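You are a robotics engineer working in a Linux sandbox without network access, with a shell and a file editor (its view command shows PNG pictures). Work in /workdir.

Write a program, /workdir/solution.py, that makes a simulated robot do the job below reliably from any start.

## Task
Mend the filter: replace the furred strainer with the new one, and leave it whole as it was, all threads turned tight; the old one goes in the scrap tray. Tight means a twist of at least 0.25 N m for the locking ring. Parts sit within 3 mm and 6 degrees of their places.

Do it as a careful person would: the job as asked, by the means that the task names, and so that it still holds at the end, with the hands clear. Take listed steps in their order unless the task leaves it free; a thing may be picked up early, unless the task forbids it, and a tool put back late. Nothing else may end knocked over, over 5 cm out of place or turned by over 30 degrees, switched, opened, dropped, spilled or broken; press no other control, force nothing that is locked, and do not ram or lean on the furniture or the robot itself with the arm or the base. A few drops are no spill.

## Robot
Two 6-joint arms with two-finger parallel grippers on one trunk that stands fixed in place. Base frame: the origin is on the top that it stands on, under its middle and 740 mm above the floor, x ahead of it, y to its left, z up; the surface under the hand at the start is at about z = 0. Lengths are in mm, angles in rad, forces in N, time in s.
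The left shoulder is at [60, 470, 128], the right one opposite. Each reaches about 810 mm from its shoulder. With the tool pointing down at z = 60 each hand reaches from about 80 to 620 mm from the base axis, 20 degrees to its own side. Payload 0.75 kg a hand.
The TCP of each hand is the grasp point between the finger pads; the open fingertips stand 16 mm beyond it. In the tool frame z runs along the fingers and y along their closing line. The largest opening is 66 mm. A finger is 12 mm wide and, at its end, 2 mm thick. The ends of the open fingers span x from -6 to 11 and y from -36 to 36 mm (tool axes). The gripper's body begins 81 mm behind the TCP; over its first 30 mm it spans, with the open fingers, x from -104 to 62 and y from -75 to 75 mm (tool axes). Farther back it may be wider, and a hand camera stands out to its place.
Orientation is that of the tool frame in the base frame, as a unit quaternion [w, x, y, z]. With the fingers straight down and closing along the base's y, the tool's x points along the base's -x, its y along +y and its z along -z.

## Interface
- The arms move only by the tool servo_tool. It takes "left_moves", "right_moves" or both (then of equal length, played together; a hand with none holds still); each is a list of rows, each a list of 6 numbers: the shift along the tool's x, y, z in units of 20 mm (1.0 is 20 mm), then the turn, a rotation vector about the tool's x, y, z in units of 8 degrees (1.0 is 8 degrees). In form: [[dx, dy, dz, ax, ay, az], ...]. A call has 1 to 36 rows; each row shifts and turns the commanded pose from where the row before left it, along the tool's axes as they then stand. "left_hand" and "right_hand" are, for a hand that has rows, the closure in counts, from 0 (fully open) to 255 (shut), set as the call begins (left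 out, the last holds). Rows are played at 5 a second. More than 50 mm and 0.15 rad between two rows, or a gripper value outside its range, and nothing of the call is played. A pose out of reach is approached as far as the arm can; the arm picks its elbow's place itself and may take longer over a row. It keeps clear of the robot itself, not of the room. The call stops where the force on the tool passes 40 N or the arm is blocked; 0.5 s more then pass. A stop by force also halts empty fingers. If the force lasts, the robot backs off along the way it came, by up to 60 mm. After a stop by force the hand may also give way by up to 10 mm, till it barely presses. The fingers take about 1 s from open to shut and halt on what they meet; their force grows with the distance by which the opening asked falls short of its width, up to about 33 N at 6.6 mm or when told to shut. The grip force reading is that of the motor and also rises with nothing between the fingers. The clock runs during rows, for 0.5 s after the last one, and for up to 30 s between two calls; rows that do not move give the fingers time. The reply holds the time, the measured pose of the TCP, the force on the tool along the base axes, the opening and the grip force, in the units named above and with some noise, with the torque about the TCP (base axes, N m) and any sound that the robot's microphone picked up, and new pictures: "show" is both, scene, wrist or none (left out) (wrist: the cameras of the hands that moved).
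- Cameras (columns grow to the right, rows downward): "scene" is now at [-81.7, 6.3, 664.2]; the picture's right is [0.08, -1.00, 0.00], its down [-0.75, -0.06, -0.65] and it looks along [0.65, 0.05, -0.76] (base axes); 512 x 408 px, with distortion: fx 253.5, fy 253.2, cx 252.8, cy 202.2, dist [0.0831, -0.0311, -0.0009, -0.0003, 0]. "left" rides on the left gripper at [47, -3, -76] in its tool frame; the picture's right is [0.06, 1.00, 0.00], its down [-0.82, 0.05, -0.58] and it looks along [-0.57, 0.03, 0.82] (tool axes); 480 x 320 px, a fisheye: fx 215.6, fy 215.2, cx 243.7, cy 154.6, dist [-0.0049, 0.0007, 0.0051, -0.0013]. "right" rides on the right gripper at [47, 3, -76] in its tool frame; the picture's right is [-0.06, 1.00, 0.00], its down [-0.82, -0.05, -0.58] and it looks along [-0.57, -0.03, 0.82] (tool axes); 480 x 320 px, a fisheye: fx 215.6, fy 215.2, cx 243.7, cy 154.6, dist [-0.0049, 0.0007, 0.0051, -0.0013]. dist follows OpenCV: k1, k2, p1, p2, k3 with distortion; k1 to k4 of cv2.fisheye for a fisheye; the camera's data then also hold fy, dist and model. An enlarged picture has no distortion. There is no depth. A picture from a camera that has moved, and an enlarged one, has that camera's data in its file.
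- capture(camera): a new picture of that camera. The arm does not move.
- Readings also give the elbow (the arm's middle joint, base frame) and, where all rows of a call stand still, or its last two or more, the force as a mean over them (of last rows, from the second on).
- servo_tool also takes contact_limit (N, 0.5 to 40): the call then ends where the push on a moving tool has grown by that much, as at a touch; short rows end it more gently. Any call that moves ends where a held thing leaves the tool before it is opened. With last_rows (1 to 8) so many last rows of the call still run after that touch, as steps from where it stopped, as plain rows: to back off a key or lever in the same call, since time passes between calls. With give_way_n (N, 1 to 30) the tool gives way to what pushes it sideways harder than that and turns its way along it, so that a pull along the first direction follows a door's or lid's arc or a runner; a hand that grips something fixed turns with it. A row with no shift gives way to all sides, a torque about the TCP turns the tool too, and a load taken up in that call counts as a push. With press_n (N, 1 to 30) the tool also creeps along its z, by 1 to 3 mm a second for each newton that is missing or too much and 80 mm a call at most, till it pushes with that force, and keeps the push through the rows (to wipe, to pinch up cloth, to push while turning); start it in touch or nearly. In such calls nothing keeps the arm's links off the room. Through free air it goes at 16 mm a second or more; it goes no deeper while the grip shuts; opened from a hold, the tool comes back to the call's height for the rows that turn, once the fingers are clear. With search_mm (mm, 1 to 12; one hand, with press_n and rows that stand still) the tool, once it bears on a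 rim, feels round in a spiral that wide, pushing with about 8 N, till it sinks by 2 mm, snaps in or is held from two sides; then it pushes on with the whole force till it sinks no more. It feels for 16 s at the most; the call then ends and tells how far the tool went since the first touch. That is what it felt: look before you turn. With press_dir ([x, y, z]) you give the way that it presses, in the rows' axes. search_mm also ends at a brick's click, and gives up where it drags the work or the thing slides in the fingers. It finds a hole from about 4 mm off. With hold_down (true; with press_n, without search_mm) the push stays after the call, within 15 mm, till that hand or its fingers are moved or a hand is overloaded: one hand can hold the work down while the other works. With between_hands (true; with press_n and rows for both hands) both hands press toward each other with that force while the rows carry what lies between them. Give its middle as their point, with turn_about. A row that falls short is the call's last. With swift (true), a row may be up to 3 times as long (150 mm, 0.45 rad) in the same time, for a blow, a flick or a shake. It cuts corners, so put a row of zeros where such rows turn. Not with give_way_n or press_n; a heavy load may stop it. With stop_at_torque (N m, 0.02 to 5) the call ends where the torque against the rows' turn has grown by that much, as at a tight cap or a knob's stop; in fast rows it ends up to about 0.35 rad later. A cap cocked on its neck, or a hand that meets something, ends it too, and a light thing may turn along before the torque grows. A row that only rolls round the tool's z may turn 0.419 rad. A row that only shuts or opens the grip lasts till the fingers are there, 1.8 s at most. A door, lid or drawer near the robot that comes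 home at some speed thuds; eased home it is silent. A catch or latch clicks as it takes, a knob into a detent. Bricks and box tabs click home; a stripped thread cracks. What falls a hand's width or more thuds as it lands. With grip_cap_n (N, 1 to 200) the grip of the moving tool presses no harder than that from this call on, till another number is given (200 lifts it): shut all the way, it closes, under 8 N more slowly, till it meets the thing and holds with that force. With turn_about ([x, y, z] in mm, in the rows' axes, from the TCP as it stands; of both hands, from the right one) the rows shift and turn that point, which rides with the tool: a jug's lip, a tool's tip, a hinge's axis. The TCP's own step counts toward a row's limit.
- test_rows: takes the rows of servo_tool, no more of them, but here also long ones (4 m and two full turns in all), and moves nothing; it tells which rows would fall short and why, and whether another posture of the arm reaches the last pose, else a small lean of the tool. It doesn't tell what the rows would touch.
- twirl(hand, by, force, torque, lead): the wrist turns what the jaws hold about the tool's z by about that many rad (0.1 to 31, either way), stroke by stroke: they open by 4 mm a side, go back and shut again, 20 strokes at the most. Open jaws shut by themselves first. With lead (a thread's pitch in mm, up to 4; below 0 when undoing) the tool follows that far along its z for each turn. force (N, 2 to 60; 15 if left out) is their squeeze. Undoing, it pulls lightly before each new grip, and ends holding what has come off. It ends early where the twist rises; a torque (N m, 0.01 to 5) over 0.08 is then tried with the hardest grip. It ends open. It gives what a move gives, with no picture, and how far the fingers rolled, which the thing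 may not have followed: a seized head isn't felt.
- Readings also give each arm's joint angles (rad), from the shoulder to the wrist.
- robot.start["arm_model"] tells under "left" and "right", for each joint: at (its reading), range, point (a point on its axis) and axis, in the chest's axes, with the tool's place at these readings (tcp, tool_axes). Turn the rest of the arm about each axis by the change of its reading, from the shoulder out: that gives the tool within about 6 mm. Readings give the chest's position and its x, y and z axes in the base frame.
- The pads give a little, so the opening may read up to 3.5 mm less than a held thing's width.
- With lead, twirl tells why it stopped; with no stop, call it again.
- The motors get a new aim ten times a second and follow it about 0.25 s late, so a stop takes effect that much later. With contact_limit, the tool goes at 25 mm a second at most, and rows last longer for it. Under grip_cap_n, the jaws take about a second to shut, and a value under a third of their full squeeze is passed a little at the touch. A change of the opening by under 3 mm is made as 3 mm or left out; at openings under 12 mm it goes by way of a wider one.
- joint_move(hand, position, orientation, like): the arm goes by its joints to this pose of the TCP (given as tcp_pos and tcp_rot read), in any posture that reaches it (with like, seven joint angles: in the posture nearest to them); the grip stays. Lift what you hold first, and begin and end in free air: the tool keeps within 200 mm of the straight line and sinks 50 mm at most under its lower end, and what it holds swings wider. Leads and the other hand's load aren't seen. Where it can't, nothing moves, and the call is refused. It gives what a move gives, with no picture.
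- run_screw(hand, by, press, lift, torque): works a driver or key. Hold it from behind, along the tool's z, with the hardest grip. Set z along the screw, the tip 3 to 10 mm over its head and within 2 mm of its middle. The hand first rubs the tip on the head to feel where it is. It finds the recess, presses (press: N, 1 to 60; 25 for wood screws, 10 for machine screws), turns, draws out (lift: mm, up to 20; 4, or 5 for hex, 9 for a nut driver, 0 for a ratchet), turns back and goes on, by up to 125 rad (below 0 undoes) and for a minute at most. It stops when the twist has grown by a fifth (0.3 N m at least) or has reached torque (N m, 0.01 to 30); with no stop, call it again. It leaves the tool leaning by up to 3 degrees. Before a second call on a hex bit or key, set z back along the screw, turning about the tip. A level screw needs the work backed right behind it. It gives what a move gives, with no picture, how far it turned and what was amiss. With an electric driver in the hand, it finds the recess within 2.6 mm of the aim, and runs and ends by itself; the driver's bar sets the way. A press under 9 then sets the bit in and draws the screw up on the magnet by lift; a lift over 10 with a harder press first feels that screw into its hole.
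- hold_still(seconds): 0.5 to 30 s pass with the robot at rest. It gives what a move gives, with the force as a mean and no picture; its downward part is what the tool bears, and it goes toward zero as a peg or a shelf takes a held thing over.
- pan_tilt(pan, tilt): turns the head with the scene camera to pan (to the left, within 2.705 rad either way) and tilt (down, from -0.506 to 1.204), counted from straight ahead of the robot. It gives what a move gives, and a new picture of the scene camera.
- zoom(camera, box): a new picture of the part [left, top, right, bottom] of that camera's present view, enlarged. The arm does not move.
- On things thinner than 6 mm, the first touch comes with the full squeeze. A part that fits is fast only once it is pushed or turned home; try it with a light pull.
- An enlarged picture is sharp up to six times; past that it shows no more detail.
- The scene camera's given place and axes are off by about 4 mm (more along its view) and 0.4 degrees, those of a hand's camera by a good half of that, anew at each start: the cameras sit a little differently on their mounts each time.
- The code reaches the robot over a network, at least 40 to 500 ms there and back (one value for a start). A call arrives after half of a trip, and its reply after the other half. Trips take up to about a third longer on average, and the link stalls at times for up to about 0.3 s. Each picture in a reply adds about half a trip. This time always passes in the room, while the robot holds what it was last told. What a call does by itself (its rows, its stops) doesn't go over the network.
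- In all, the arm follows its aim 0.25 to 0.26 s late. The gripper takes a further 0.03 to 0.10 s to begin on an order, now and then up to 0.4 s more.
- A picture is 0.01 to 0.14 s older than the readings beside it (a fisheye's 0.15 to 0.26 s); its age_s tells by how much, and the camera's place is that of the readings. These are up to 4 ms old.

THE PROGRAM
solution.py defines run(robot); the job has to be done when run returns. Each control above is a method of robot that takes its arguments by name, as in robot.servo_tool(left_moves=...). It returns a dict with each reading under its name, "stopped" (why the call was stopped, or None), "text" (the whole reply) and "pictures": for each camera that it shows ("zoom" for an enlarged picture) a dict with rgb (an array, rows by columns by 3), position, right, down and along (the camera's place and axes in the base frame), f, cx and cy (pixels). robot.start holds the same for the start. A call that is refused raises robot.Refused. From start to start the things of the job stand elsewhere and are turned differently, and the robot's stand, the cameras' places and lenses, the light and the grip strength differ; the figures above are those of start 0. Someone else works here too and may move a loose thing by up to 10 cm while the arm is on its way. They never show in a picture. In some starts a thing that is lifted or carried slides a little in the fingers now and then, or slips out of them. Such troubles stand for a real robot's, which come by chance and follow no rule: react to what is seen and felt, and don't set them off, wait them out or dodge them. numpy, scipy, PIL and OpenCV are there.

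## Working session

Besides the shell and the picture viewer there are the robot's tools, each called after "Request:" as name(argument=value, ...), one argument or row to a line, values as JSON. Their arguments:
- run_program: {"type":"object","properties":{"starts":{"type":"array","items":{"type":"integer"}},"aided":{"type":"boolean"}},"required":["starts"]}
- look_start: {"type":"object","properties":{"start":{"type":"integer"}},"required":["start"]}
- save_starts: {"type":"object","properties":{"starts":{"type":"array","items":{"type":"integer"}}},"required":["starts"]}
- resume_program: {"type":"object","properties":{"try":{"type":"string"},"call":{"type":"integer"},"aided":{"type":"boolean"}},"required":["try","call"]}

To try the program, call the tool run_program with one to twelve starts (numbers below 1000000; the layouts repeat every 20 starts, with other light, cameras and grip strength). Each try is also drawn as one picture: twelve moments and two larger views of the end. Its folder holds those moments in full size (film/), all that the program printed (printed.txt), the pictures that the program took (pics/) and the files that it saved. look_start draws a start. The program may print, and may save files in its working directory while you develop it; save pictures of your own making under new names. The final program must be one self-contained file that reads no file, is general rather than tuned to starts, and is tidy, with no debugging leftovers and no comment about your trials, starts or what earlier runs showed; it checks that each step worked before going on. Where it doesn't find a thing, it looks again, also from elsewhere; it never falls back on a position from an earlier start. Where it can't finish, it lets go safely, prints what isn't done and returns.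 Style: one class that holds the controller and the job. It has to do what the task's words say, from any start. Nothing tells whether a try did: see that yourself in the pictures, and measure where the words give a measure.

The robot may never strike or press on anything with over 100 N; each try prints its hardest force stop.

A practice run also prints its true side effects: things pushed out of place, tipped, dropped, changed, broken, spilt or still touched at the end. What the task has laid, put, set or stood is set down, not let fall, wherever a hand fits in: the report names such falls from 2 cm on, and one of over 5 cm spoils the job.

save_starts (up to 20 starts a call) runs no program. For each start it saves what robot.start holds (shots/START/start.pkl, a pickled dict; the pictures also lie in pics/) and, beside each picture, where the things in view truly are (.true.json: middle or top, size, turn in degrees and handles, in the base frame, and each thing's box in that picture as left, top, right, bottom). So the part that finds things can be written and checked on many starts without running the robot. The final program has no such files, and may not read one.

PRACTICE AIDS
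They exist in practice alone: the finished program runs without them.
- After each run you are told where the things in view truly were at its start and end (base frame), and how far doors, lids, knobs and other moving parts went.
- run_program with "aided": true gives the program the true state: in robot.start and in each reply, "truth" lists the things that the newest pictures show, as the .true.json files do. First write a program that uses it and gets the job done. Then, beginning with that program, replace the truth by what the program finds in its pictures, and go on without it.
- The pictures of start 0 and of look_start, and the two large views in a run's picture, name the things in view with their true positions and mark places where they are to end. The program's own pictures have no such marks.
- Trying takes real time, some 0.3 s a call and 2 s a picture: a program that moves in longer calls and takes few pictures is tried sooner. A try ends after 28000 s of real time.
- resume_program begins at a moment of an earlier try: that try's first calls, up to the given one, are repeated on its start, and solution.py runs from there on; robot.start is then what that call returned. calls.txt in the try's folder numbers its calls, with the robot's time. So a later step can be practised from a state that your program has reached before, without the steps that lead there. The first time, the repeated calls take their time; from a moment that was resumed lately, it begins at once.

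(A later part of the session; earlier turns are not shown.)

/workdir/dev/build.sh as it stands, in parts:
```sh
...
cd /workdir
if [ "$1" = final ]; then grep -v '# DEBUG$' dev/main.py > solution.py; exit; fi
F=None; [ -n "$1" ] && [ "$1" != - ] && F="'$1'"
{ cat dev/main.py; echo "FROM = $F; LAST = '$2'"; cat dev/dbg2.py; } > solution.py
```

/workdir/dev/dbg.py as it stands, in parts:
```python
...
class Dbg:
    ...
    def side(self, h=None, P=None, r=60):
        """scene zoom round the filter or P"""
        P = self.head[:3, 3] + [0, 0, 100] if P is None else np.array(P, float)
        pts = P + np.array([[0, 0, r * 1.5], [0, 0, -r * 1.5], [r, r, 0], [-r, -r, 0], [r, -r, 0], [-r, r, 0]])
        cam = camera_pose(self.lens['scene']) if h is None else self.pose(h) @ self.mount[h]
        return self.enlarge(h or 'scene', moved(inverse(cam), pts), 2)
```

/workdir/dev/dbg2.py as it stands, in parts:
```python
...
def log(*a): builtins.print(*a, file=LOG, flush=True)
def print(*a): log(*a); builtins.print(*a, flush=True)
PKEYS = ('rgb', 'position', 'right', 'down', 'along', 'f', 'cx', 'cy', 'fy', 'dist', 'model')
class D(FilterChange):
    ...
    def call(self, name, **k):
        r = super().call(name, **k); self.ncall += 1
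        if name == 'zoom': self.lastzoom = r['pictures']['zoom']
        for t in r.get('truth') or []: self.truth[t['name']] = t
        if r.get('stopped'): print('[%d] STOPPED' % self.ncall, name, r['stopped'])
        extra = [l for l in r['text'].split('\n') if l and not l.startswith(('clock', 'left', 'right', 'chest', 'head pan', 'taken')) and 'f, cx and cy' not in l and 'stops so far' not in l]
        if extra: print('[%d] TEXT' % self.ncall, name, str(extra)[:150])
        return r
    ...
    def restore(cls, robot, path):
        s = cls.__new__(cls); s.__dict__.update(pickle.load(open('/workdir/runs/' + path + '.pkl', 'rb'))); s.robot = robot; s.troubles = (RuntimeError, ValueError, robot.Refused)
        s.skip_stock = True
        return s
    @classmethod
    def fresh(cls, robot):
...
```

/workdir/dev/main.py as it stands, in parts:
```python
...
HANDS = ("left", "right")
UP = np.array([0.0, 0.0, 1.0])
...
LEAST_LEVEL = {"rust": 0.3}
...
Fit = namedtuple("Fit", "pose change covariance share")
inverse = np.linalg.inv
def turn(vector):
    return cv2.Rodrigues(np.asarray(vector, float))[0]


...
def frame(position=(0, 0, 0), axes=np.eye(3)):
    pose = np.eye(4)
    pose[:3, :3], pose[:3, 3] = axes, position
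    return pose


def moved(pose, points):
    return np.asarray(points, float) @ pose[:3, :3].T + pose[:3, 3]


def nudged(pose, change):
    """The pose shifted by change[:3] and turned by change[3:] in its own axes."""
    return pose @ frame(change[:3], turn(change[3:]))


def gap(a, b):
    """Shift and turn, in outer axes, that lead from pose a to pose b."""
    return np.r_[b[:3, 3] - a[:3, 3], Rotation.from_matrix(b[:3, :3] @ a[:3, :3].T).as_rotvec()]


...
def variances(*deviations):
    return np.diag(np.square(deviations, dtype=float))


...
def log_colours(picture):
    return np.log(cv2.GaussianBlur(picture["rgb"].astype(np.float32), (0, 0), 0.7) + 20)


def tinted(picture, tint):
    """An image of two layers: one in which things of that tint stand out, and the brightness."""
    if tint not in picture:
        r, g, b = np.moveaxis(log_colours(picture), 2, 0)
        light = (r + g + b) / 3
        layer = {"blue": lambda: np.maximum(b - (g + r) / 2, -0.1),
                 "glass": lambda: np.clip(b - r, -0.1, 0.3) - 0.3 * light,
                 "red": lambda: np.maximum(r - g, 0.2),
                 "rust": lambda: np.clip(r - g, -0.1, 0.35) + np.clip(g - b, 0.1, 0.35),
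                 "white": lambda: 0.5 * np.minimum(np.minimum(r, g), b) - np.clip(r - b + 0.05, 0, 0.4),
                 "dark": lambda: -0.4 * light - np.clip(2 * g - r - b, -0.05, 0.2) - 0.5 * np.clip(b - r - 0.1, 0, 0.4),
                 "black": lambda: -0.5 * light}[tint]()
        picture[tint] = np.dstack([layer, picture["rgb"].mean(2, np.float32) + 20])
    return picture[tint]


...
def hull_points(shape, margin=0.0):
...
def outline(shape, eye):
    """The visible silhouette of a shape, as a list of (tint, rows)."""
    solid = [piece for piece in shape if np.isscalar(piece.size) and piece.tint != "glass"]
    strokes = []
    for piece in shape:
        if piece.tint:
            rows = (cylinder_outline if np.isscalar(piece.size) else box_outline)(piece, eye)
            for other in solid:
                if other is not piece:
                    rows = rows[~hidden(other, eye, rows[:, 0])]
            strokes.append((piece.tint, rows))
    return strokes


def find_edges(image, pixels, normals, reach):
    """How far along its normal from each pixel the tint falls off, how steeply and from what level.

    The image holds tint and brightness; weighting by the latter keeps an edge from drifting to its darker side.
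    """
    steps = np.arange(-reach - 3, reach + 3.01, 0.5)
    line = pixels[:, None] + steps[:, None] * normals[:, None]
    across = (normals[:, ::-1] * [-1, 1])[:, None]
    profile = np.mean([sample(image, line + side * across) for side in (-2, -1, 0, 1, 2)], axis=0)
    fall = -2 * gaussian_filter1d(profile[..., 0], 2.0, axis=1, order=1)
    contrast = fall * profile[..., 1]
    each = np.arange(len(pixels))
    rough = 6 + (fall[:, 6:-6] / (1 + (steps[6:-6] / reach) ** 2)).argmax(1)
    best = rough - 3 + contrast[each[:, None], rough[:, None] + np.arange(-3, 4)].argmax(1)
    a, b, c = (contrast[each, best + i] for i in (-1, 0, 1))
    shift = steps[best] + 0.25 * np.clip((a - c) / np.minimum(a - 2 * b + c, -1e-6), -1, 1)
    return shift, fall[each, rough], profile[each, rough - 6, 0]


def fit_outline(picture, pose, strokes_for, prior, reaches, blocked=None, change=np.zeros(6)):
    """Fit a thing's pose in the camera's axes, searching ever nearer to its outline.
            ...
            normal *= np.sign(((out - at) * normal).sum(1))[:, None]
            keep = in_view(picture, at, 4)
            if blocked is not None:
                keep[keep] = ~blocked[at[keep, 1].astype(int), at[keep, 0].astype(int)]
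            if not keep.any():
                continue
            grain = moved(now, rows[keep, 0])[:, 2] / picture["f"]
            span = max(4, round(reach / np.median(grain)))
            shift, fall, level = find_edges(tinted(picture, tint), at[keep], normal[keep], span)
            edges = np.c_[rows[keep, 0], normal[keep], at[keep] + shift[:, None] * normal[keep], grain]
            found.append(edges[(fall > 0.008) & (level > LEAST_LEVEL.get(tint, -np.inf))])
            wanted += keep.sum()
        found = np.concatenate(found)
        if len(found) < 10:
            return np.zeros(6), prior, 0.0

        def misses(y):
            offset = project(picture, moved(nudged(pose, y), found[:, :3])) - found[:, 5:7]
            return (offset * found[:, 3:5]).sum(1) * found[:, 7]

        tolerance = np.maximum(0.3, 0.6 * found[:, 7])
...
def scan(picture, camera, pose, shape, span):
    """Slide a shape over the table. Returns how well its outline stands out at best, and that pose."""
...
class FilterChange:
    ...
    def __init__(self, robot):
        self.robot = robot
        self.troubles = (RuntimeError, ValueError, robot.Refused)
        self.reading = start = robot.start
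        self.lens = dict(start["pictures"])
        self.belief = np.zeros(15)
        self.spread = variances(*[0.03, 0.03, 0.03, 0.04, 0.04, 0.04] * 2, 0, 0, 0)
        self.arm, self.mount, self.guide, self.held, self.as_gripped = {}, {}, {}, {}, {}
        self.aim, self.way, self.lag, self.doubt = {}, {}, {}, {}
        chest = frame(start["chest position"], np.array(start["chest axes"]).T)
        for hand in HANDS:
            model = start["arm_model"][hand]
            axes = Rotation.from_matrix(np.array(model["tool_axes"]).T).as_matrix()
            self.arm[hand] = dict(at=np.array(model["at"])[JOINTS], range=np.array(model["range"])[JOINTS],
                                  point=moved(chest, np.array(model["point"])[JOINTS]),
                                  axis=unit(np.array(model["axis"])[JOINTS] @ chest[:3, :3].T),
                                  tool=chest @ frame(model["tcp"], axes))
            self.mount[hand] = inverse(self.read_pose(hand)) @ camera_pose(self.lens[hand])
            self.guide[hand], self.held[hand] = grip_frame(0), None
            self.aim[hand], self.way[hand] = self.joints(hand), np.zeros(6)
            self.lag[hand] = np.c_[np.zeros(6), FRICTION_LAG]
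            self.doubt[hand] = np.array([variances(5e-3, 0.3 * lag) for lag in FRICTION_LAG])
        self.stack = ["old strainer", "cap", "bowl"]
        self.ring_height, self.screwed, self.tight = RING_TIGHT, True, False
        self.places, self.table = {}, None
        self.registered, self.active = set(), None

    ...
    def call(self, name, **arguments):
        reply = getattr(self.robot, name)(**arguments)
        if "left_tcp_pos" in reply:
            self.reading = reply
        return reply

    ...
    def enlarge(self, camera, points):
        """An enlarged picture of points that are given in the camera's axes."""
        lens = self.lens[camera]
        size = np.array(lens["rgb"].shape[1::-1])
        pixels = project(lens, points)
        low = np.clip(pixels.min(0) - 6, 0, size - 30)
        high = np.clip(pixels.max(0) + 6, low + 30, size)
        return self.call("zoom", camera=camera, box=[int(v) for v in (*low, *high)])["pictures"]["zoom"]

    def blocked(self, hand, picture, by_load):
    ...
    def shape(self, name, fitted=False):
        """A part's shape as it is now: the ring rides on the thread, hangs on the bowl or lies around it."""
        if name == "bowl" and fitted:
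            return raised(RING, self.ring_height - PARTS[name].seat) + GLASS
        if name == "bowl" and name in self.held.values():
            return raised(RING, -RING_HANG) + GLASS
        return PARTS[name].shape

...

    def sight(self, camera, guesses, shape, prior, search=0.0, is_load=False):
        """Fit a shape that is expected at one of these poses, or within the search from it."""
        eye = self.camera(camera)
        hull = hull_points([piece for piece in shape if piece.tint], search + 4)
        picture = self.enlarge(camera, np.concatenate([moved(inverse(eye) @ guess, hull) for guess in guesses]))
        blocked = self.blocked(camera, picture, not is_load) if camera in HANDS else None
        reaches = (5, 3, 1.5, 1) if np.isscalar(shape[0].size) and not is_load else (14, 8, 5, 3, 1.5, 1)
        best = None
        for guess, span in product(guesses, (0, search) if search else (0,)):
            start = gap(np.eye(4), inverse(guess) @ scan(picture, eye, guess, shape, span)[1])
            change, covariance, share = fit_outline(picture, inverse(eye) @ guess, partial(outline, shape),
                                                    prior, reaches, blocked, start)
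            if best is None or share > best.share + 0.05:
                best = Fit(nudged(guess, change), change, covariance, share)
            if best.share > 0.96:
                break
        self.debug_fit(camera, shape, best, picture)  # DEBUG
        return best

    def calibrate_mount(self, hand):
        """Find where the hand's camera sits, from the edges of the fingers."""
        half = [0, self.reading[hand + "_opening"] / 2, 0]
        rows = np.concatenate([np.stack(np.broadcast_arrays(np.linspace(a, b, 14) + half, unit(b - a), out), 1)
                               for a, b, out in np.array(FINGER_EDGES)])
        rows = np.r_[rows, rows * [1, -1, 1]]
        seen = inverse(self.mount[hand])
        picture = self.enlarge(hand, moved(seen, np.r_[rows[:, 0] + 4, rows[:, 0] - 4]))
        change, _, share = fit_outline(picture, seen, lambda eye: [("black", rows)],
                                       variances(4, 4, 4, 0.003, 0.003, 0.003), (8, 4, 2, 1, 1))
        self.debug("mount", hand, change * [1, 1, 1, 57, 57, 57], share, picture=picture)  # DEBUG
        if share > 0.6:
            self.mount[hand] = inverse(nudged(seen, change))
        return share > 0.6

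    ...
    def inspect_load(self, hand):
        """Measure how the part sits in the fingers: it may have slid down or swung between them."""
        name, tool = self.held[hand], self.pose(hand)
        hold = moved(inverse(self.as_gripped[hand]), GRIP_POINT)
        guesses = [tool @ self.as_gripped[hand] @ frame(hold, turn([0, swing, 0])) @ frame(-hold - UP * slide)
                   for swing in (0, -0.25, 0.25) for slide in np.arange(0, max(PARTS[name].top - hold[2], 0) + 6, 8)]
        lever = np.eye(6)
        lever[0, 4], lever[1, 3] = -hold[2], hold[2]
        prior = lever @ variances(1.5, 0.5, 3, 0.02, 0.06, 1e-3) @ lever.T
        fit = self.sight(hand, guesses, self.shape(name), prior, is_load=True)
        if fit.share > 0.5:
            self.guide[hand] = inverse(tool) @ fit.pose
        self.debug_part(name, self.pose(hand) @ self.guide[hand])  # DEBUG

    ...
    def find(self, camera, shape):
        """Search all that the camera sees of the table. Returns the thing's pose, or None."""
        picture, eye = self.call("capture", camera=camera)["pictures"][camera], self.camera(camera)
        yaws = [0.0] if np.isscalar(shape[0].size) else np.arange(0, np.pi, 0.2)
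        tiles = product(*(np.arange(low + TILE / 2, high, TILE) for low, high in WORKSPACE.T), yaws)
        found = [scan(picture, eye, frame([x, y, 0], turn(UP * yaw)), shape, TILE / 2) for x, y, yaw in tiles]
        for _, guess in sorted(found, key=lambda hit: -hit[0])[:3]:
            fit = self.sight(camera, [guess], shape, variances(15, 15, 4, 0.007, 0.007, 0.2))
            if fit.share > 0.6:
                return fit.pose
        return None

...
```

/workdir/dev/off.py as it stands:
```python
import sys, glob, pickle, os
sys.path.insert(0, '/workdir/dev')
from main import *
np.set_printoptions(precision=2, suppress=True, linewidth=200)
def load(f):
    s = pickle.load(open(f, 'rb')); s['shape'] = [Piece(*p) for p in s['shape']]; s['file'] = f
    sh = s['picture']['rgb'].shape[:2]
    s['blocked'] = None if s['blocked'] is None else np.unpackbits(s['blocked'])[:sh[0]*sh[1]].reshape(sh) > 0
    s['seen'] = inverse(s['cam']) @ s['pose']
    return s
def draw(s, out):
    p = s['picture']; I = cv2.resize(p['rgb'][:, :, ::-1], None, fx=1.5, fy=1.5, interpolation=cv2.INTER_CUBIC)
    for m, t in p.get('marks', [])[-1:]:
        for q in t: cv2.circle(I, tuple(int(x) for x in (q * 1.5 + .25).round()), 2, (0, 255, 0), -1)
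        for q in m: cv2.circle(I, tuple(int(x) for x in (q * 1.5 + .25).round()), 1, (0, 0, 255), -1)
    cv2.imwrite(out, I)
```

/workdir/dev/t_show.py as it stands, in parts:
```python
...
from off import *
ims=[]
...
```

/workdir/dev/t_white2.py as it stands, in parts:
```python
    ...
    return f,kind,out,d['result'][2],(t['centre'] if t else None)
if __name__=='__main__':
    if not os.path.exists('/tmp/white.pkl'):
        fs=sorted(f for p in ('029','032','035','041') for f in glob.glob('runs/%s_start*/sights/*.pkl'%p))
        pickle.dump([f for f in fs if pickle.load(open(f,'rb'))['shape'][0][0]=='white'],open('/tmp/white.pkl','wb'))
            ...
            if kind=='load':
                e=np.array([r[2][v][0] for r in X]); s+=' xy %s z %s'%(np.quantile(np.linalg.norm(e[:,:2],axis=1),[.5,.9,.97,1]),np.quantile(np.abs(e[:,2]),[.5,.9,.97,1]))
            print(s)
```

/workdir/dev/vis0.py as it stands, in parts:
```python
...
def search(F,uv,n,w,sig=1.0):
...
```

```bash
cd /workdir && python3 - <<'EOF'
p='dev/main.py'; s=open(p).read()
def rep(a,b):
    global s
    assert s.count(a)==1,(s.count(a),a)
    s=s.replace(a,b)
rep('''def tinted(picture, tint):
    """An image of two layers: one in which things of that tint stand out, and the brightness."""
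    if tint not in picture:
        r, g, b = np.moveaxis(log_colours(picture), 2, 0)
''','''def colour_cast(picture):
    """The camera's cast, from the darkest things in view: the robot's own grey parts."""
    colours = log_colours(picture).reshape(-1, 3)
    colours = colours[colours.mean(1) > 3.5]
    light = colours.mean(1)
    return np.median((colours - light[:, None])[light <= np.quantile(light, 0.15)], axis=0)


def whiteness(colours, cast):
    """High where the picture is bright and as near to grey as its cast and its overexposure allow."""
    grey = np.minimum((colours - cast).max(2, keepdims=True) + cast, np.log(275))
    return 0.3 * colours.min(2) - np.minimum((grey - colours).max(2), 0.3)


def tinted(picture, tint):
    """An image of two layers: one in which things of that tint stand out, and the brightness."""
    if tint not in picture:
        colours = log_colours(picture)
        r, g, b = np.moveaxis(colours, 2, 0)
''')
rep('''lambda: 0.5 * np.minimum(np.minimum(r, g), b) - np.clip(r - b + 0.05, 0, 0.4),''','''lambda: whiteness(colours, picture["cast"]),''')
rep('''np.log(275))''','''np.log(np.float32(275)))''')
rep('''    """How far along its normal from each pixel the tint falls off, how steeply and from what level.

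    The image holds tint and brightness; weighting by the latter keeps an edge from drifting to its darker side.
    """
''','''    """How far along its normal from each pixel the tint falls off, how steeply and from what level,
    and whether the picture is washed out there.

    The image holds tint and brightness; weighting by the latter keeps an edge from drifting to its darker side.
    """
''')
rep('''    return shift, fall[each, rough], profile[each, rough - 6, 0]
''','''    return shift, fall[each, rough], profile[each, rough - 6, 0], profile[..., 1].min(1) > 268
''')
rep('''            shift, fall, level = find_edges(''','''            shift, fall, level, washed_out = find_edges(''')
rep('''            found.append(edges[(fall > 0.008) & (level > LEAST_LEVEL.get(tint, -np.inf))])
            wanted += keep.sum()
''','''            clear = (fall > 0.008) & (level > LEAST_LEVEL.get(tint, -np.inf))
            found.append(edges[clear])
            wanted += np.where(washed_out & ~clear, 0.25, 1).sum()
''')
rep('''        self.lens = dict(start["pictures"])
''','''        self.lens = dict(start["pictures"])
        self.cast = {camera: colour_cast(picture) for camera, picture in self.lens.items()}
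''')
rep('''        return self.call("zoom", camera=camera, box=[int(v) for v in (*low, *high)])["pictures"]["zoom"]
''','''        reply = self.call("zoom", camera=camera, box=[int(v) for v in (*low, *high)])
        return dict(reply["pictures"]["zoom"], cast=self.cast[camera])
''')
rep('''        picture, eye = self.call("capture", camera=camera)["pictures"][camera], self.camera(camera)
''','''        picture = dict(self.call("capture", camera=camera)["pictures"][camera], cast=self.cast[camera])
        eye = self.camera(camera)
''')
rep('''        reaches = (5, 3, 1.5, 1) if np.isscalar(shape[0].size) and not is_load else (14, 8, 5, 3, 1.5, 1)
        best = None
        for guess, span in product(guesses, (0, search) if search else (0,)):
''','''        best = None
        for guess, span in product(guesses, (0, search) if search else (0,)):
            wide = not np.isscalar(shape[0].size) or guess is not guesses[0]
            reaches = (14, 8, 5, 3, 1.5, 1) if wide else (5, 3, 1.5, 1)
''')
open(p,'w').write(s)
p='dev/dbg2.py'; s=open(p).read()
rep("'dist', 'model')","'dist', 'model', 'cast')")
rep("        if name == 'zoom': self.lastzoom = r['pictures']['zoom']\n","        if name == 'zoom': self.lastzoom = dict(r['pictures']['zoom'], cast=self.cast[k['camera']])\n")
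rep("        s.skip_stock = True\n","        s.skip_stock = True\n        if not hasattr(s, 'cast'): s.cast = {c: colour_cast(p) for c, p in s.lens.items()}\n")
open(p,'w').write(s)
p='dev/off.py'; s=open(p).read()
rep("    return s\ndef draw","""    if 'cast' not in s['picture']: s['picture']['cast'] = cast_of(f.split('/sights')[0], s['camera'])
    return s
import functools
@functools.cache
def cast_of(run, cam):
    p = glob.glob('%s/pics/000_%s.png' % (run, cam))
    return colour_cast(dict(rgb=cv2.imread(p[0])[:, :, ::-1])) if p else np.zeros(3, np.float32)
def draw""")
open(p,'w').write(s)
EOF
cat > dev/t_all.py <<'EOF'
import sys; sys.path.insert(0,'/workdir/dev')
from off import *
from multiprocessing import Pool
cv2.setNumThreads(1)
class F(FilterChange):
    def __init__(s,d): s.d=d
    def camera(s,n): return s.d['cam']
    def enlarge(s,*a): return s.d['picture']
    def blocked(s,*a): return s.d['blocked']
    def debug_fit(s,*a): pass
def job(f):
    d=load(f); G=list(d['guesses'])
    if d['k'].get('is_load') and int(f[5:8])<42: G=[G[0].copy()]+G
    r=F(d).sight(d['camera'],G,d['shape'],d['prior'],*d['a'],**d['k'])
    kind=d['shape'][0].tint+'_'+('load' if d['k'].get('is_load') else ('scene' if d['camera']=='scene' else 'hand')+('_seat' if d['pose'][2,3]>40 else ''))
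    return f,kind,gap(G[0],r.pose),r.share,d['result'][2],len(d['picture'].get('marks',[]))
if __name__=='__main__':
    if not os.path.exists('/tmp/index.pkl'):
        fs=sorted(f for p in ('029','032','035','041') for f in glob.glob('runs/%s_start*/sights/*.pkl'%p)); I=[]
        for f in fs: d=pickle.load(open(f,'rb')); I.append((f,d['shape'][0][0],bool(d['k'].get('is_load'))))
        pickle.dump(I,open('/tmp/index.pkl','wb'))
    I=pickle.load(open('/tmp/index.pkl','rb'))
    fs=[f for f,t,l in I if eval(sys.argv[1])]
    R=Pool().map(job,fs); pickle.dump(R,open('/tmp/all_res.pkl','wb'))
    for kind in sorted({r[1] for r in R}):
        X=[r for r in R if r[1]==kind]; q=[.01,.05,.15,.3,.5,.8]
        s='%-16s n %d share %s old %s'%(kind,len(X),np.quantile([r[3] for r in X],q),np.quantile([r[4] for r in X],q))
        if 'load' in kind:
            e=np.array([r[2] for r in X]); s+=' xy %s z %s'%(np.quantile(np.linalg.norm(e[:,:2],axis=1),[.5,.9,.97,1]),np.quantile(np.abs(e[:,2]),[.5,.9,.97,1]))
        print(s)
    for f,k,e,sh,old,n in R:
        if 'load' in k and (np.linalg.norm(e[:2])>2.2 or abs(e[2])>4 or sh<.7): print(k,f[5:],e*[1,1,1,57,57,57],'%.2f old %.2f'%(sh,old),n)
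    for kind in ('white_scene_seat','white_scene','white_hand','white_hand_seat'):
        print(kind,[(f[9:].replace('/sights/',':')[5:-4],'%.2f'%sh,'%.2f'%old) for f,k,e,sh,old,n in R if k==kind and .5<sh<.88])
EOF
time python3 dev/t_all.py "t=='white' or l"
```

```text
blue_load        n 330 share [0.85 0.95 1.   1.   1.   1.  ] old [0.8  0.94 1.   1.   1.   1.  ] xy [0.41 1.05 1.56 2.67] z [0.53 2.94 4.7  5.84]
dark_load        n 328 share [0.75 0.78 0.81 0.84 0.86 0.89] old [0.76 0.78 0.81 0.84 0.86 0.89] xy [0.68 1.56 1.84 2.51] z [ 0.82  4.48 10.39 14.43]
rust_load        n 215 share [0.18 0.88 0.97 1.   1.   1.  ] old [0.36 0.88 0.97 1.   1.   1.  ] xy [ 0.68  1.14  1.34 21.64] z [ 0.75  2.06  5.89 35.09]
white_hand       n 146 share [0.   0.28 0.49 0.94 0.98 1.  ] old [0.   0.31 0.53 0.92 0.98 1.  ]
white_hand_seat  n 42 share [0.59 0.92 0.94 0.94 0.98 1.  ] old [0.54 0.78 0.89 0.92 0.96 1.  ]
white_load       n 168 share [0.83 0.88 0.91 0.94 0.94 1.  ] old [0.64 0.72 0.82 0.88 0.91 0.97] xy [0.37 0.86 1.87 3.64] z [0.51 1.73 2.31 5.13]
white_scene      n 93 share [0.1  0.12 0.25 1.   1.   1.  ] old [0.1  0.14 0.26 1.   1.   1.  ]
white_scene_seat n 72 share [0.25 0.26 0.27 0.3  0.48 0.97] old [0.23 0.25 0.3  0.32 0.45 0.98]
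rust_load 029_start37/sights/200.pkl [ 3.52  1.31  2.13  2.92 -5.66 -0.22] 0.85 old 0.85 15
rust_load 029_start37/sights/204.pkl [ 3.38  1.73  1.62  3.13 -5.23 -0.11] 0.91 old 0.91 16
blue_load 029_start37/sights/273.pkl [  1.08  -2.44  -1.34 -12.28  -4.44   0.02] 0.92 old 0.92 4
dark_load 029_start39/sights/303.pkl [ 0.18  0.14  1.32 -0.07 -0.41 -0.  ] 0.69 old 0.69 19
rust_load 029_start44/sights/274.pkl [ -9.64 -19.38  -6.82 -17.78   8.86  -0.1 ] 0.21 old 0.68 2
rust_load 029_start44/sights/276.pkl [0. 0. 0. 0. 0. 0.] 0.00 old 0.88 0
rust_load 029_start44/sights/278.pkl [ -4.98  -5.06 -18.21  -4.65   4.27   0.08] 0.17 old 0.29 8
rust_load 029_start44/sights/282.pkl [ -1.72  -0.96 -32.49  -0.79   1.41   0.  ] 0.15 old 0.31 3
rust_load 029_start44/sights/284.pkl [ -8.92  -8.45 -35.09  -7.37   7.51   0.08] 0.26 old 0.31 10
dark_load 032_start46/sights/431.pkl [ 0.2  -0.2  -5.71  1.1  -0.36 -0.03] 0.95 old 0.91 22
dark_load 032_start46/sights/433.pkl [-0.07 -0.57 -4.76  0.42 -0.06 -0.  ] 0.84 old 0.88 22
dark_load 032_start46/sights/435.pkl [ 0.02 -0.26 -6.22  1.95 -0.81 -0.01] 0.89 old 0.89 22
dark_load 032_start46/sights/438.pkl [ 0.18 -0.22 -6.56  1.6  -0.83 -0.01] 0.87 old 0.87 22
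blue_load 032_start47/sights/168.pkl [ 0.51  0.9   4.29  0.84 -0.48  0.  ] 1.00 old 1.00 1
blue_load 032_start47/sights/170.pkl [ 0.41  0.98  4.29  0.95 -0.38 -0.  ] 1.00 old 1.00 1
blue_load 032_start47/sights/172.pkl [ 0.24  1.07  4.26  0.93 -0.23  0.01] 1.00 old 1.00 1
blue_load 032_start47/sights/174.pkl [ 0.23  1.1   4.23  0.88 -0.2   0.  ] 1.00 old 1.00 1
white_load 032_start48/sights/308.pkl [ 2.02 -3.03  1.13 -3.38 -2.13 -0.01] 0.94 old 0.97 15
dark_load 035_start50/sights/116.pkl [  0.22   1.8  -10.06   2.8   -0.62   0.01] 0.86 old 0.85 22
dark_load 035_start50/sights/118.pkl [ -0.17   1.61 -10.51   3.34  -0.14   0.  ] 0.85 old 0.85 22
dark_load 035_start50/sights/120.pkl [ -0.26   1.25 -10.38   3.34   0.3    0.01] 0.82 old 0.82 22
dark_load 035_start50/sights/122.pkl [  0.14   2.03 -11.98   3.68  -0.2    0.04] 0.88 old 0.88 22
dark_load 035_start52/sights/304.pkl [ 0.31 -0.11 -4.46  0.94 -0.6  -0.  ] 0.90 old 0.90 19
dark_load 035_start52/sights/307.pkl [ 0.34  0.05 -5.88  1.04 -0.66 -0.  ] 0.89 old 0.85 19
blue_load 035_start53/sights/263.pkl [ 0.08 -0.33 -4.7   0.41 -0.11 -0.  ] 1.00 old 1.00 1
blue_load 035_start53/sights/265.pkl [ 0.23 -0.33 -4.65  0.48  0.19 -0.  ] 1.00 old 1.00 1
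blue_load 035_start53/sights/267.pkl [ 0.27 -0.25 -4.75  0.62  0.34 -0.  ] 1.00 old 1.00 1
blue_load 035_start53/sights/270.pkl [ 0.28 -0.27 -4.7   0.63  0.36 -0.  ] 1.00 old 1.00 1
dark_load 035_start53/sights/296.pkl [-0.13 -0.02 -7.34 -0.8  -0.16  0.  ] 0.89 old 0.89 19
dark_load 035_start53/sights/298.pkl [-0.17  0.05 -7.3  -0.62 -0.21  0.  ] 0.93 old 0.92 19
dark_load 035_start53/sights/300.pkl [-0.18 -0.01 -7.22 -0.61 -0.27  0.  ] 0.85 old 0.84 19
dark_load 035_start53/sights/303.pkl [-0.22  0.01 -7.28 -0.7  -0.27  0.  ] 0.83 old 0.86 19
white_load 035_start54/sights/237.pkl [0. 0. 0. 0. 0. 0.] 0.00 old 0.00 0
blue_load 035_start54/sights/272.pkl [ 0.09 -0.57 -5.84 -0.34 -0.11  0.  ] 1.00 old 1.00 1
blue_load 035_start54/sights/274.pkl [-0.28 -0.61 -5.67 -0.65  0.25  0.01] 0.97 old 0.97 1
blue_load 035_start54/sights/276.pkl [-0.37 -0.59 -5.57 -0.56  0.34  0.01] 1.00 old 1.00 1
blue_load 035_start54/sights/279.pkl [-0.32 -0.56 -5.59 -0.48  0.31  0.  ] 1.00 old 1.00 1
dark_load 035_start54/sights/310.pkl [-0.27 -0.31 -6.29 -0.84  0.36  0.  ] 0.79 old 0.80 19
dark_load 035_start54/sights/312.pkl [-0.21 -0.15 -7.69 -0.37  0.29  0.  ] 0.85 old 0.85 19
dark_load 035_start54/sights/314.pkl [-0.29 -0.17 -7.07 -0.48  0.63  0.  ] 0.78 old 0.77 19
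dark_load 035_start54/sights/317.pkl [-0.19 -0.12 -7.53 -0.36  0.55  0.  ] 0.82 old 0.82 19
white_load 035_start55/sights/237.pkl [-1.95  3.08  0.12  2.3   1.43 -0.01] 0.94 old 0.91 16
white_load 035_start55/sights/239.pkl [-0.99  3.4   0.    2.6   0.75  0.  ] 0.94 old 0.82 16
white_load 035_start55/sights/241.pkl [-0.62  3.43  0.21  2.5   0.41 -0.01] 0.85 old 0.88 16
white_load 035_start55/sights/244.pkl [-0.65  3.38  0.45  2.38  0.41 -0.03] 0.91 old 0.71 16
dark_load 035_start56/sights/120.pkl [ -0.02   0.05 -13.13  -1.19  -0.59   0.  ] 0.88 old 0.88 19
dark_load 035_start56/sights/122.pkl [  0.04   0.19 -14.27  -1.46  -0.34  -0.01] 0.86 old 0.86 19
dark_load 035_start56/sights/124.pkl [  0.13   0.16 -14.43  -1.45  -0.3   -0.01] 0.90 old 0.90 19
dark_load 035_start56/sights/126.pkl [ -0.12   0.48 -13.58  -1.01  -0.19   0.01] 0.90 old 0.90 19
blue_load 035_start58/sights/258.pkl [-0.27  1.54 -5.14  0.41  0.02 -0.  ] 1.00 old 1.00 1
blue_load 035_start58/sights/260.pkl [-0.68  1.3  -5.21  0.41  0.13 -0.  ] 1.00 old 1.00 1
blue_load 035_start58/sights/262.pkl [-0.73  1.18 -5.26  0.31  0.11 -0.  ] 1.00 old 1.00 1
blue_load 035_start58/sights/265.pkl [-0.7   1.17 -5.31  0.27  0.09 -0.  ] 1.00 old 1.00 1
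dark_load 035_start58/sights/292.pkl [-0.67  1.47 -6.74 -0.07  0.19  0.  ] 0.81 old 0.81 19
dark_load 035_start58/sights/294.pkl [-0.86  1.4  -6.31 -0.03  0.25  0.  ] 0.79 old 0.79 19
dark_load 035_start58/sights/296.pkl [-1.11  1.13 -6.56  0.38  0.63 -0.  ] 0.78 old 0.78 19
dark_load 035_start58/sights/299.pkl [-1.01  1.06 -6.67  0.49  0.6   0.  ] 0.79 old 0.79 19
white_load 041_start63/sights/282.pkl [-0.51  0.36 -5.1   0.31  0.63 -0.  ] 1.00 old 1.00 1
white_load 041_start63/sights/284.pkl [-0.38  0.34 -4.6  -0.95 -0.92 -0.  ] 0.94 old 0.92 16
white_load 041_start63/sights/286.pkl [-0.53  0.5  -4.89  0.57  0.65  0.  ] 0.94 old 0.94 16
white_load 041_start63/sights/289.pkl [-0.35  0.31 -5.13  0.36  0.54 -0.  ] 0.94 old 0.94 16
dark_load 041_start65/sights/134.pkl [ -0.33  -0.51 -10.44   0.31  -0.18   0.  ] 0.85 old 0.85 19
dark_load 041_start65/sights/136.pkl [ -0.38  -0.26 -11.11   1.    -0.02  -0.  ] 0.85 old 0.85 19
dark_load 041_start65/sights/138.pkl [ -0.15  -0.32 -11.2    0.69   0.13   0.  ] 0.87 old 0.87 19
dark_load 041_start65/sights/140.pkl [ -0.1   -0.3  -11.23   0.59   0.06   0.02] 0.92 old 0.92 19
rust_load 041_start68/sights/206.pkl [ 0.17  0.41 -5.8   0.46 -0.09  0.  ] 1.00 old 1.00 1
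rust_load 041_start68/sights/208.pkl [ 0.24  0.15 -5.85  0.1  -0.21 -0.  ] 1.00 old 1.00 1
rust_load 041_start68/sights/210.pkl [ 0.3   0.05 -5.94  0.01 -0.25 -0.  ] 1.00 old 1.00 1
rust_load 041_start68/sights/214.pkl [ 0.29  0.03 -5.94 -0.   -0.24  0.  ] 1.00 old 1.00 1
rust_load 041_start68/sights/216.pkl [ 0.36  0.09 -5.92  0.08 -0.28  0.  ] 1.00 old 1.00 1
blue_load 041_start71/sights/160.pkl [  0.83  -2.2    0.91 -13.17  -4.56   0.01] 0.75 old 0.75 7
dark_load 041_start72/sights/333.pkl [-1.67 -1.88  4.54  2.06 -1.16  0.03] 0.89 old 0.89 19
dark_load 041_start72/sights/335.pkl [-1.33 -1.9   4.79  2.22 -0.81  0.06] 0.88 old 0.88 19
dark_load 041_start72/sights/337.pkl [-0.99 -2.06  4.67  2.42 -0.44  0.03] 0.90 old 0.90 19
dark_load 041_start72/sights/340.pkl [-0.93 -1.98  4.56  2.43 -0.56  0.03] 0.94 old 0.94 19
white_scene_seat [('39:097', '0.58', '0.48'), ('44:128', '0.70', '0.46'), ('44:504', '0.85', '0.89'), ('44:603', '0.78', '0.78'), ('45:430', '0.84', '0.88'), ('45:520', '0.71', '0.77'), ('46:416', '0.84', '0.86'), ('46:506', '0.80', '0.79'), ('47:396', '0.87', '0.86'), ('47:489', '0.81', '0.83'), ('48:168', '0.54', '0.54'), ('48:222', '0.55', '0.50'), ('48:415', '0.86', '0.88'), ('48:508', '0.80', '0.79'), ('49:165', '0.55', '0.50'), ('49:220', '0.59', '0.57'), ('49:435', '0.82', '0.86'), ('49:526', '0.71', '0.82')]
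white_scene []
white_hand [('52:219', '0.85', '0.83'), ('54:203', '0.70', '0.50'), ('54:226', '0.72', '0.56'), ('54:228', '0.85', '0.62'), ('54:230', '0.75', '0.62'), ('62:231', '0.85', '0.85'), ('62:289', '0.52', '0.70'), ('62:377', '0.54', '0.61'), ('62:407', '0.54', '0.62'), ('62:437', '0.54', '0.68'), ('62:467', '0.54', '0.56'), ('62:510', '0.54', '0.66')]
white_hand_seat []
real	2m3.683s
user	3m21.742s
sys	0m7.926s
```

```bash
cd /workdir && python3 dev/t_show.py runs/035_start55/sights/244.pkl runs/029_start37/sights/273.pkl; python3 -c "
import sys; sys.path.insert(0,'dev')
from off import *
print(cast_of('runs/035_start55','left'),cast_of('runs/035_start55','right'))
d=load('runs/035_start55/sights/244.pkl'); print(d['camera'])"
```

```text
runs/035_start55/sights/244.pkl (480, 480, 3) 452.8 [-69.1   -3.56 117.89]
runs/029_start37/sights/273.pkl (480, 480, 3) 1062.4 [-67.05  -2.98  79.12]
[ 0.1   0.01 -0.11] [ 0.04  0.01 -0.05]
left
```

View /tmp/m.png

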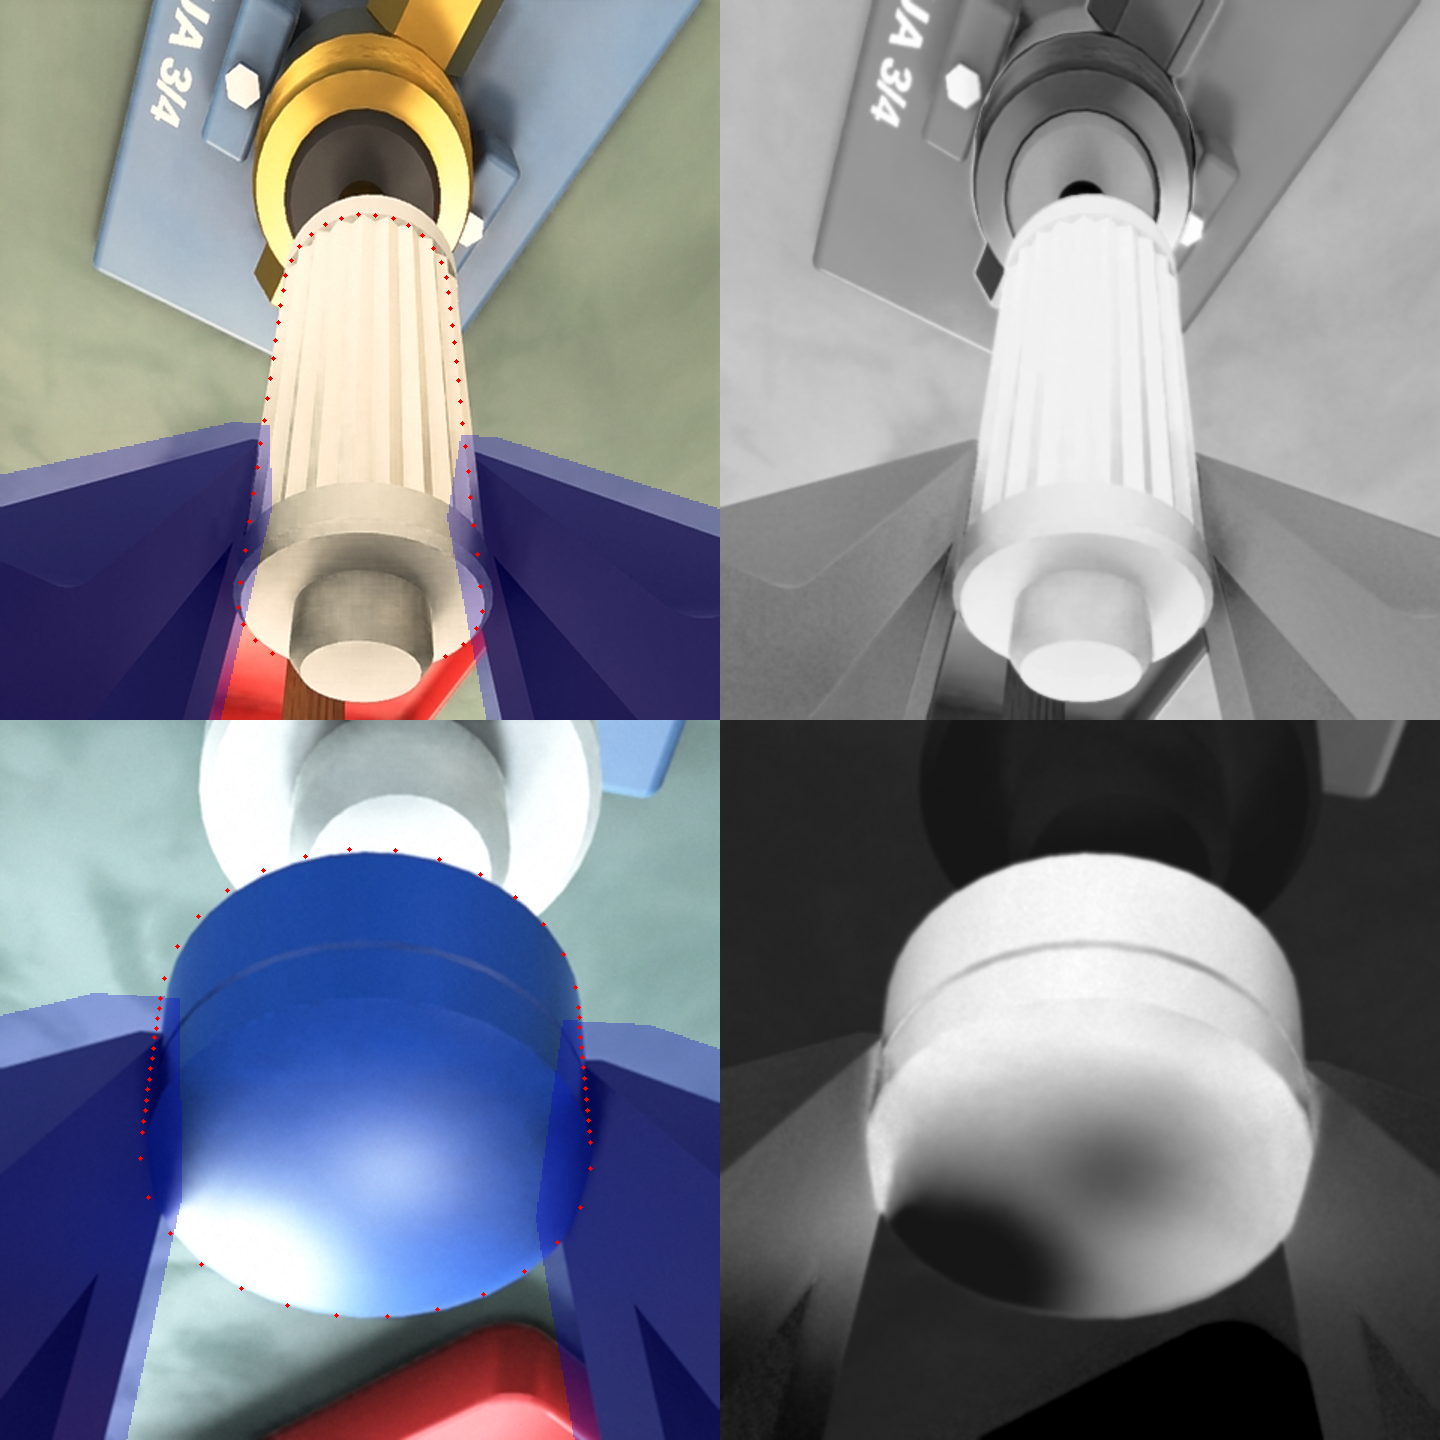

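```bash
cd /workdir && python3 - <<'EOF'
p='dev/main.py'; s=open(p).read()
old=s[s.index('    def sight(self'):s.index('    def calibrate_mount')]
new='''    def sight(self, camera, guesses, shape, prior, search=0.0, is_load=False):
        """Fit a shape that is expected at the first of these poses, or else at another or within the search."""
        eye = self.camera(camera)
        hull = hull_points([piece for piece in shape if piece.tint], search + 4)
        picture = self.enlarge(camera, np.concatenate([moved(inverse(eye) @ guess, hull) for guess in guesses]))
        blocked = self.blocked(camera, picture, not is_load) if camera in HANDS else None
        best, to_beat = None, -1.0
        for guess, span in product(guesses, (0, search) if search else (0,)):
            narrow = np.isscalar(shape[0].size) and guess is guesses[0]
            reaches = (5, 3, 1.5, 1) if narrow else (14, 8, 5, 3, 1.5, 1)
            start = gap(np.eye(4), inverse(guess) @ scan(picture, eye, guess, shape, span)[1])
            change, covariance, share = fit_outline(picture, inverse(eye) @ guess, partial(outline, shape),
                                                    prior, reaches, blocked, start)
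            if share > to_beat:
                to_beat = share + (0.02 if best else 0.12)
                best = Fit(nudged(guess, change), change, covariance, share)
            if to_beat > 0.98:
                break
        self.debug_fit(camera, shape, best, picture)  # DEBUG
        return best

'''
s=s.replace(old,new)
assert s.count('if fit.share > 0.5:')==1
s=s.replace('if fit.share > 0.5:','if fit.share > 0.68:')
open(p,'w').write(s)
EOF
sed -i "/int(f\[5:8\])<42/d" dev/t_all.py
cat > dev/t_load.py <<'EOF'
import sys; sys.path.insert(0,'/workdir/dev')
from t_all import *
def job(a):
    i,f=a; rng=np.random.default_rng(i); d=load(f)
    tint=d['shape'][0].tint; top,grip={'dark':(98,58),'blue':(15,13)}.get(tint,(78,50))
    r0=F(d).sight(d['camera'],d['guesses'],d['shape'],d['prior'],is_load=True); ref=r0.pose; out=[]
    if r0.share<.7: return out
    for trial in range(2):
        s=[rng.uniform(0,top-grip+3),rng.uniform(0,min(10,top-grip+3))][trial]; a=[0,rng.uniform(-.3,.3)][trial]
        hold=UP*grip
        g=ref@frame(hold,turn([0,a,0]))@frame(-hold+UP*s); hold=hold-UP*s
        guesses=[g@frame(hold,turn([0,w,0]))@frame(-hold-UP*z) for w in (0,-.25,.25) for z in np.arange(0,max(top-grip,0)+6,8)]
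        lever=np.eye(6); lever[0,4],lever[1,3]=-hold[2],hold[2]
        r=F(d).sight(d['camera'],guesses,d['shape'],lever@variances(1.5,.5,3,.02,.06,1e-3)@lever.T,is_load=True)
        out.append((f,tint,trial,s,a,gap(ref,r.pose),r.share))
    return out
if __name__=='__main__':
    fs=[f for f,t,l in pickle.load(open('/tmp/index.pkl','rb')) if l and f[5:8] in ('035','041')][::2]
    R=sum(Pool().map(job,list(enumerate(fs))),[])
    for tint in ('white','rust','blue','dark'):
        for trial in (0,1):
            X=[r for r in R if r[1]==tint and r[2]==trial]; e=np.array([r[5] for r in X]); q=[.5,.9,.97,1]
            print(tint,trial,len(X),'xy',np.quantile(np.linalg.norm(e[:,:2],axis=1),q),'z',np.quantile(np.abs(e[:,2]),q),'tilt',np.quantile(np.linalg.norm(e[:,3:5],axis=1)*57,q),'share',np.quantile([r[6] for r in X],[0,.05,.5]))
    for f,t,trial,s,a,e,sh in R:
        if abs(e[2])>4: print(f[5:],t,'slide %.0f swing %.2f'%(s,a),e*[1,1,1,57,57,57],'%.2f'%sh)
EOF
time python3 dev/t_load.py; python3 dev/t_all.py "l" | grep -v "^dark_load 0\|^blue_load 03[25]\|start44\|start6[38]" | cut -c1-210
```

```text
white 0 48 xy [0.26 2.22 2.68 3.15] z [ 0.69 10.17 12.78 13.4 ] tilt [0.5  2.34 3.18 3.4 ] share [0.8  0.85 0.94]
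white 1 48 xy [0.25 3.53 4.18 4.29] z [0.61 4.03 6.45 7.38] tilt [1.54 6.08 7.06 7.44] share [0.76 0.83 0.94]
rust 0 60 xy [0.2  1.24 2.14 3.47] z [ 0.47  9.24 11.29 12.39] tilt [0.37 1.55 2.67 7.21] share [0.86 0.87 1.  ]
rust 1 60 xy [0.16 1.97 3.31 3.81] z [0.2  1.15 1.57 3.13] tilt [0.66 5.41 5.7  7.26] share [0.88 0.9  1.  ]
blue 0 94 xy [0.24 0.49 0.58 0.6 ] z [0.25 0.46 0.57 0.93] tilt [0.26 0.58 0.78 0.89] share [0.81 0.96 1.  ]
blue 1 94 xy [0.81 2.16 2.56 2.75] z [0.48 1.51 2.11 2.29] tilt [ 3.12 10.98 14.39 35.33] share [0.81 0.92 1.  ]
dark 0 93 xy [0.14 0.41 0.71 0.9 ] z [0.57 1.73 2.67 3.19] tilt [0.7  2.08 2.64 3.16] share [0.76 0.81 0.87]
dark 1 93 xy [0.09 0.36 0.63 0.97] z [0.5  1.78 2.46 3.06] tilt [0.64 1.49 1.88 2.02] share [0.72 0.78 0.86]
035_start50/sights/228.pkl white slide 10 swing 0.00 [-0.9   2.25  4.41  2.14  0.83  0.01] 0.85
035_start50/sights/228.pkl white slide 9 swing -0.07 [ 0.1  -0.55  7.38 -1.25 -0.31 -0.01] 0.82
035_start51/sights/234.pkl white slide 13 swing 0.00 [-0.31  0.27  9.15  0.34  0.6  -0.  ] 0.90
035_start52/sights/236.pkl white slide 14 swing 0.00 [ 0.03 -0.04 10.04  1.2   0.24 -0.  ] 0.92
035_start52/sights/236.pkl white slide 6 swing -0.08 [ 0.55 -1.99  5.63 -2.51 -0.69 -0.01] 0.84
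035_start53/sights/227.pkl white slide 18 swing 0.00 [-1.64  2.69 13.4   2.77  1.74 -0.01] 0.83
035_start55/sights/205.pkl rust slide 15 swing 0.00 [-1.24 -1.77 11.11 -2.14  1.5  -0.  ] 0.86
035_start55/sights/241.pkl white slide 12 swing 0.00 [-0.17  0.25  9.86  0.3   0.23  0.01] 0.90
035_start56/sights/198.pkl rust slide 13 swing 0.00 [-0.81 -0.72 10.15 -0.92  1.09  0.  ] 0.87
035_start57/sights/237.pkl white slide 7 swing 0.00 [-1.84  1.85  5.25  2.2   2.1   0.03] 0.86
035_start57/sights/241.pkl white slide 17 swing 0.00 [-1.15  2.42 12.88  2.22  1.06 -0.  ] 0.93
035_start60/sights/193.pkl rust slide 14 swing 0.00 [-0.9  -0.83 10.7  -1.02  1.12  0.  ] 0.93
041_start62/sights/243.pkl white slide 8 swing 0.00 [-1.6   2.16  6.87  2.82  1.89  0.02] 0.85
041_start63/sights/282.pkl white slide 9 swing -0.23 [ 1.78 -1.73  4.38 -3.83 -3.65  0.  ] 0.94
041_start64/sights/214.pkl rust slide 15 swing 0.00 [-1.62 -1.12 11.09 -1.4   1.83  0.  ] 0.89
041_start65/sights/206.pkl rust slide 15 swing 0.00 [-1.25 -1.04 11.91 -1.16  1.46 -0.  ] 0.91
041_start65/sights/239.pkl white slide 16 swing 0.00 [-1.16  1.79 11.48  2.05  1.34 -0.01] 0.93
041_start66/sights/231.pkl white slide 17 swing 0.00 [-0.76  1.12 12.63  2.04  1.04  0.02] 0.80
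041_start67/sights/230.pkl white slide 5 swing -0.25 [ 1.2  -2.1   4.94 -4.7  -2.75 -0.03] 0.91
041_start68/sights/258.pkl white slide 6 swing -0.07 [ 0.2  -0.68  7.02 -1.19 -0.26  0.  ] 0.94
041_start70/sights/202.pkl rust slide 17 swing 0.00 [-1.08 -0.8   9.13 -0.52  1.08 -0.  ] 0.87
041_start70/sights/249.pkl white slide 14 swing 0.00 [-0.26  0.76 10.47  1.35  0.35  0.01] 0.86
041_start71/sights/196.pkl rust slide 10 swing 0.00 [-0.37 -0.63  6.59 -0.72  0.56  0.01] 0.90
041_start71/sights/202.pkl rust slide 12 swing 0.00 [-0.58 -0.6   7.13 -0.7   0.73  0.  ] 0.88
041_start72/sights/220.pkl rust slide 16 swing 0.00 [-1.94 -0.9  12.39 -0.98  2.08  0.  ] 0.88
041_start73/sights/239.pkl white slide 12 swing 0.00 [-0.26  0.15  8.68  0.12  0.29  0.  ] 0.87
blue_load        n 330 share [0.84 0.94 1.   1.   1.   1.  ] old [0.8  0.94 1.   1.   1.   1.  ] xy [0.41 1.03 1.45 2.35] z [0.53 2.94 4.7  5.84]
dark_load        n 328 share [0.71 0.76 0.79 0.81 0.85 0.89] old [0.76 0.78 0.81 0.84 0.86 0.89] xy [0.68 1.54 1.83 2.51] z [ 0.82  3.86 10.13 14.43]
rust_load        n 215 share [0.21 0.88 0.97 1.   1.   1.  ] old [0.36 0.88 0.97 1.   1.   1.  ] xy [ 0.67  1.12  1.28 21.64] z [ 0.73  2.05  5.83 20.68]
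white_load       n 168 share [0.83 0.88 0.89 0.94 0.94 1.  ] old [0.64 0.72 0.82 0.88 0.91 0.97] xy [0.37 0.85 1.87 3.64] z [0.51 1.73 2.31 5.13]
white_load 035_start54/sights/237.pkl [0. 0. 0. 0. 0. 0.] 0.00 old 0.00 0
white_load 035_start55/sights/237.pkl [-1.95  3.08  0.12  2.3   1.43 -0.01] 0.94 old 0.91 1
white_load 035_start55/sights/239.pkl [-0.99  3.4   0.    2.6   0.75  0.  ] 0.94 old 0.82 1
white_load 035_start55/sights/241.pkl [-0.62  3.43  0.21  2.5   0.41 -0.01] 0.85 old 0.88 15
white_load 035_start55/sights/244.pkl [-0.65  3.38  0.45  2.38  0.41 -0.03] 0.91 old 0.71 1
blue_load 041_start71/sights/160.pkl [  0.83  -2.2    0.91 -13.17  -4.56   0.01] 0.75 old 0.75 6
white_scene_seat []
white_scene []
white_hand []
white_hand_seat []
real	0m53.887s
user	1m38.446s
sys	0m1.148s
```

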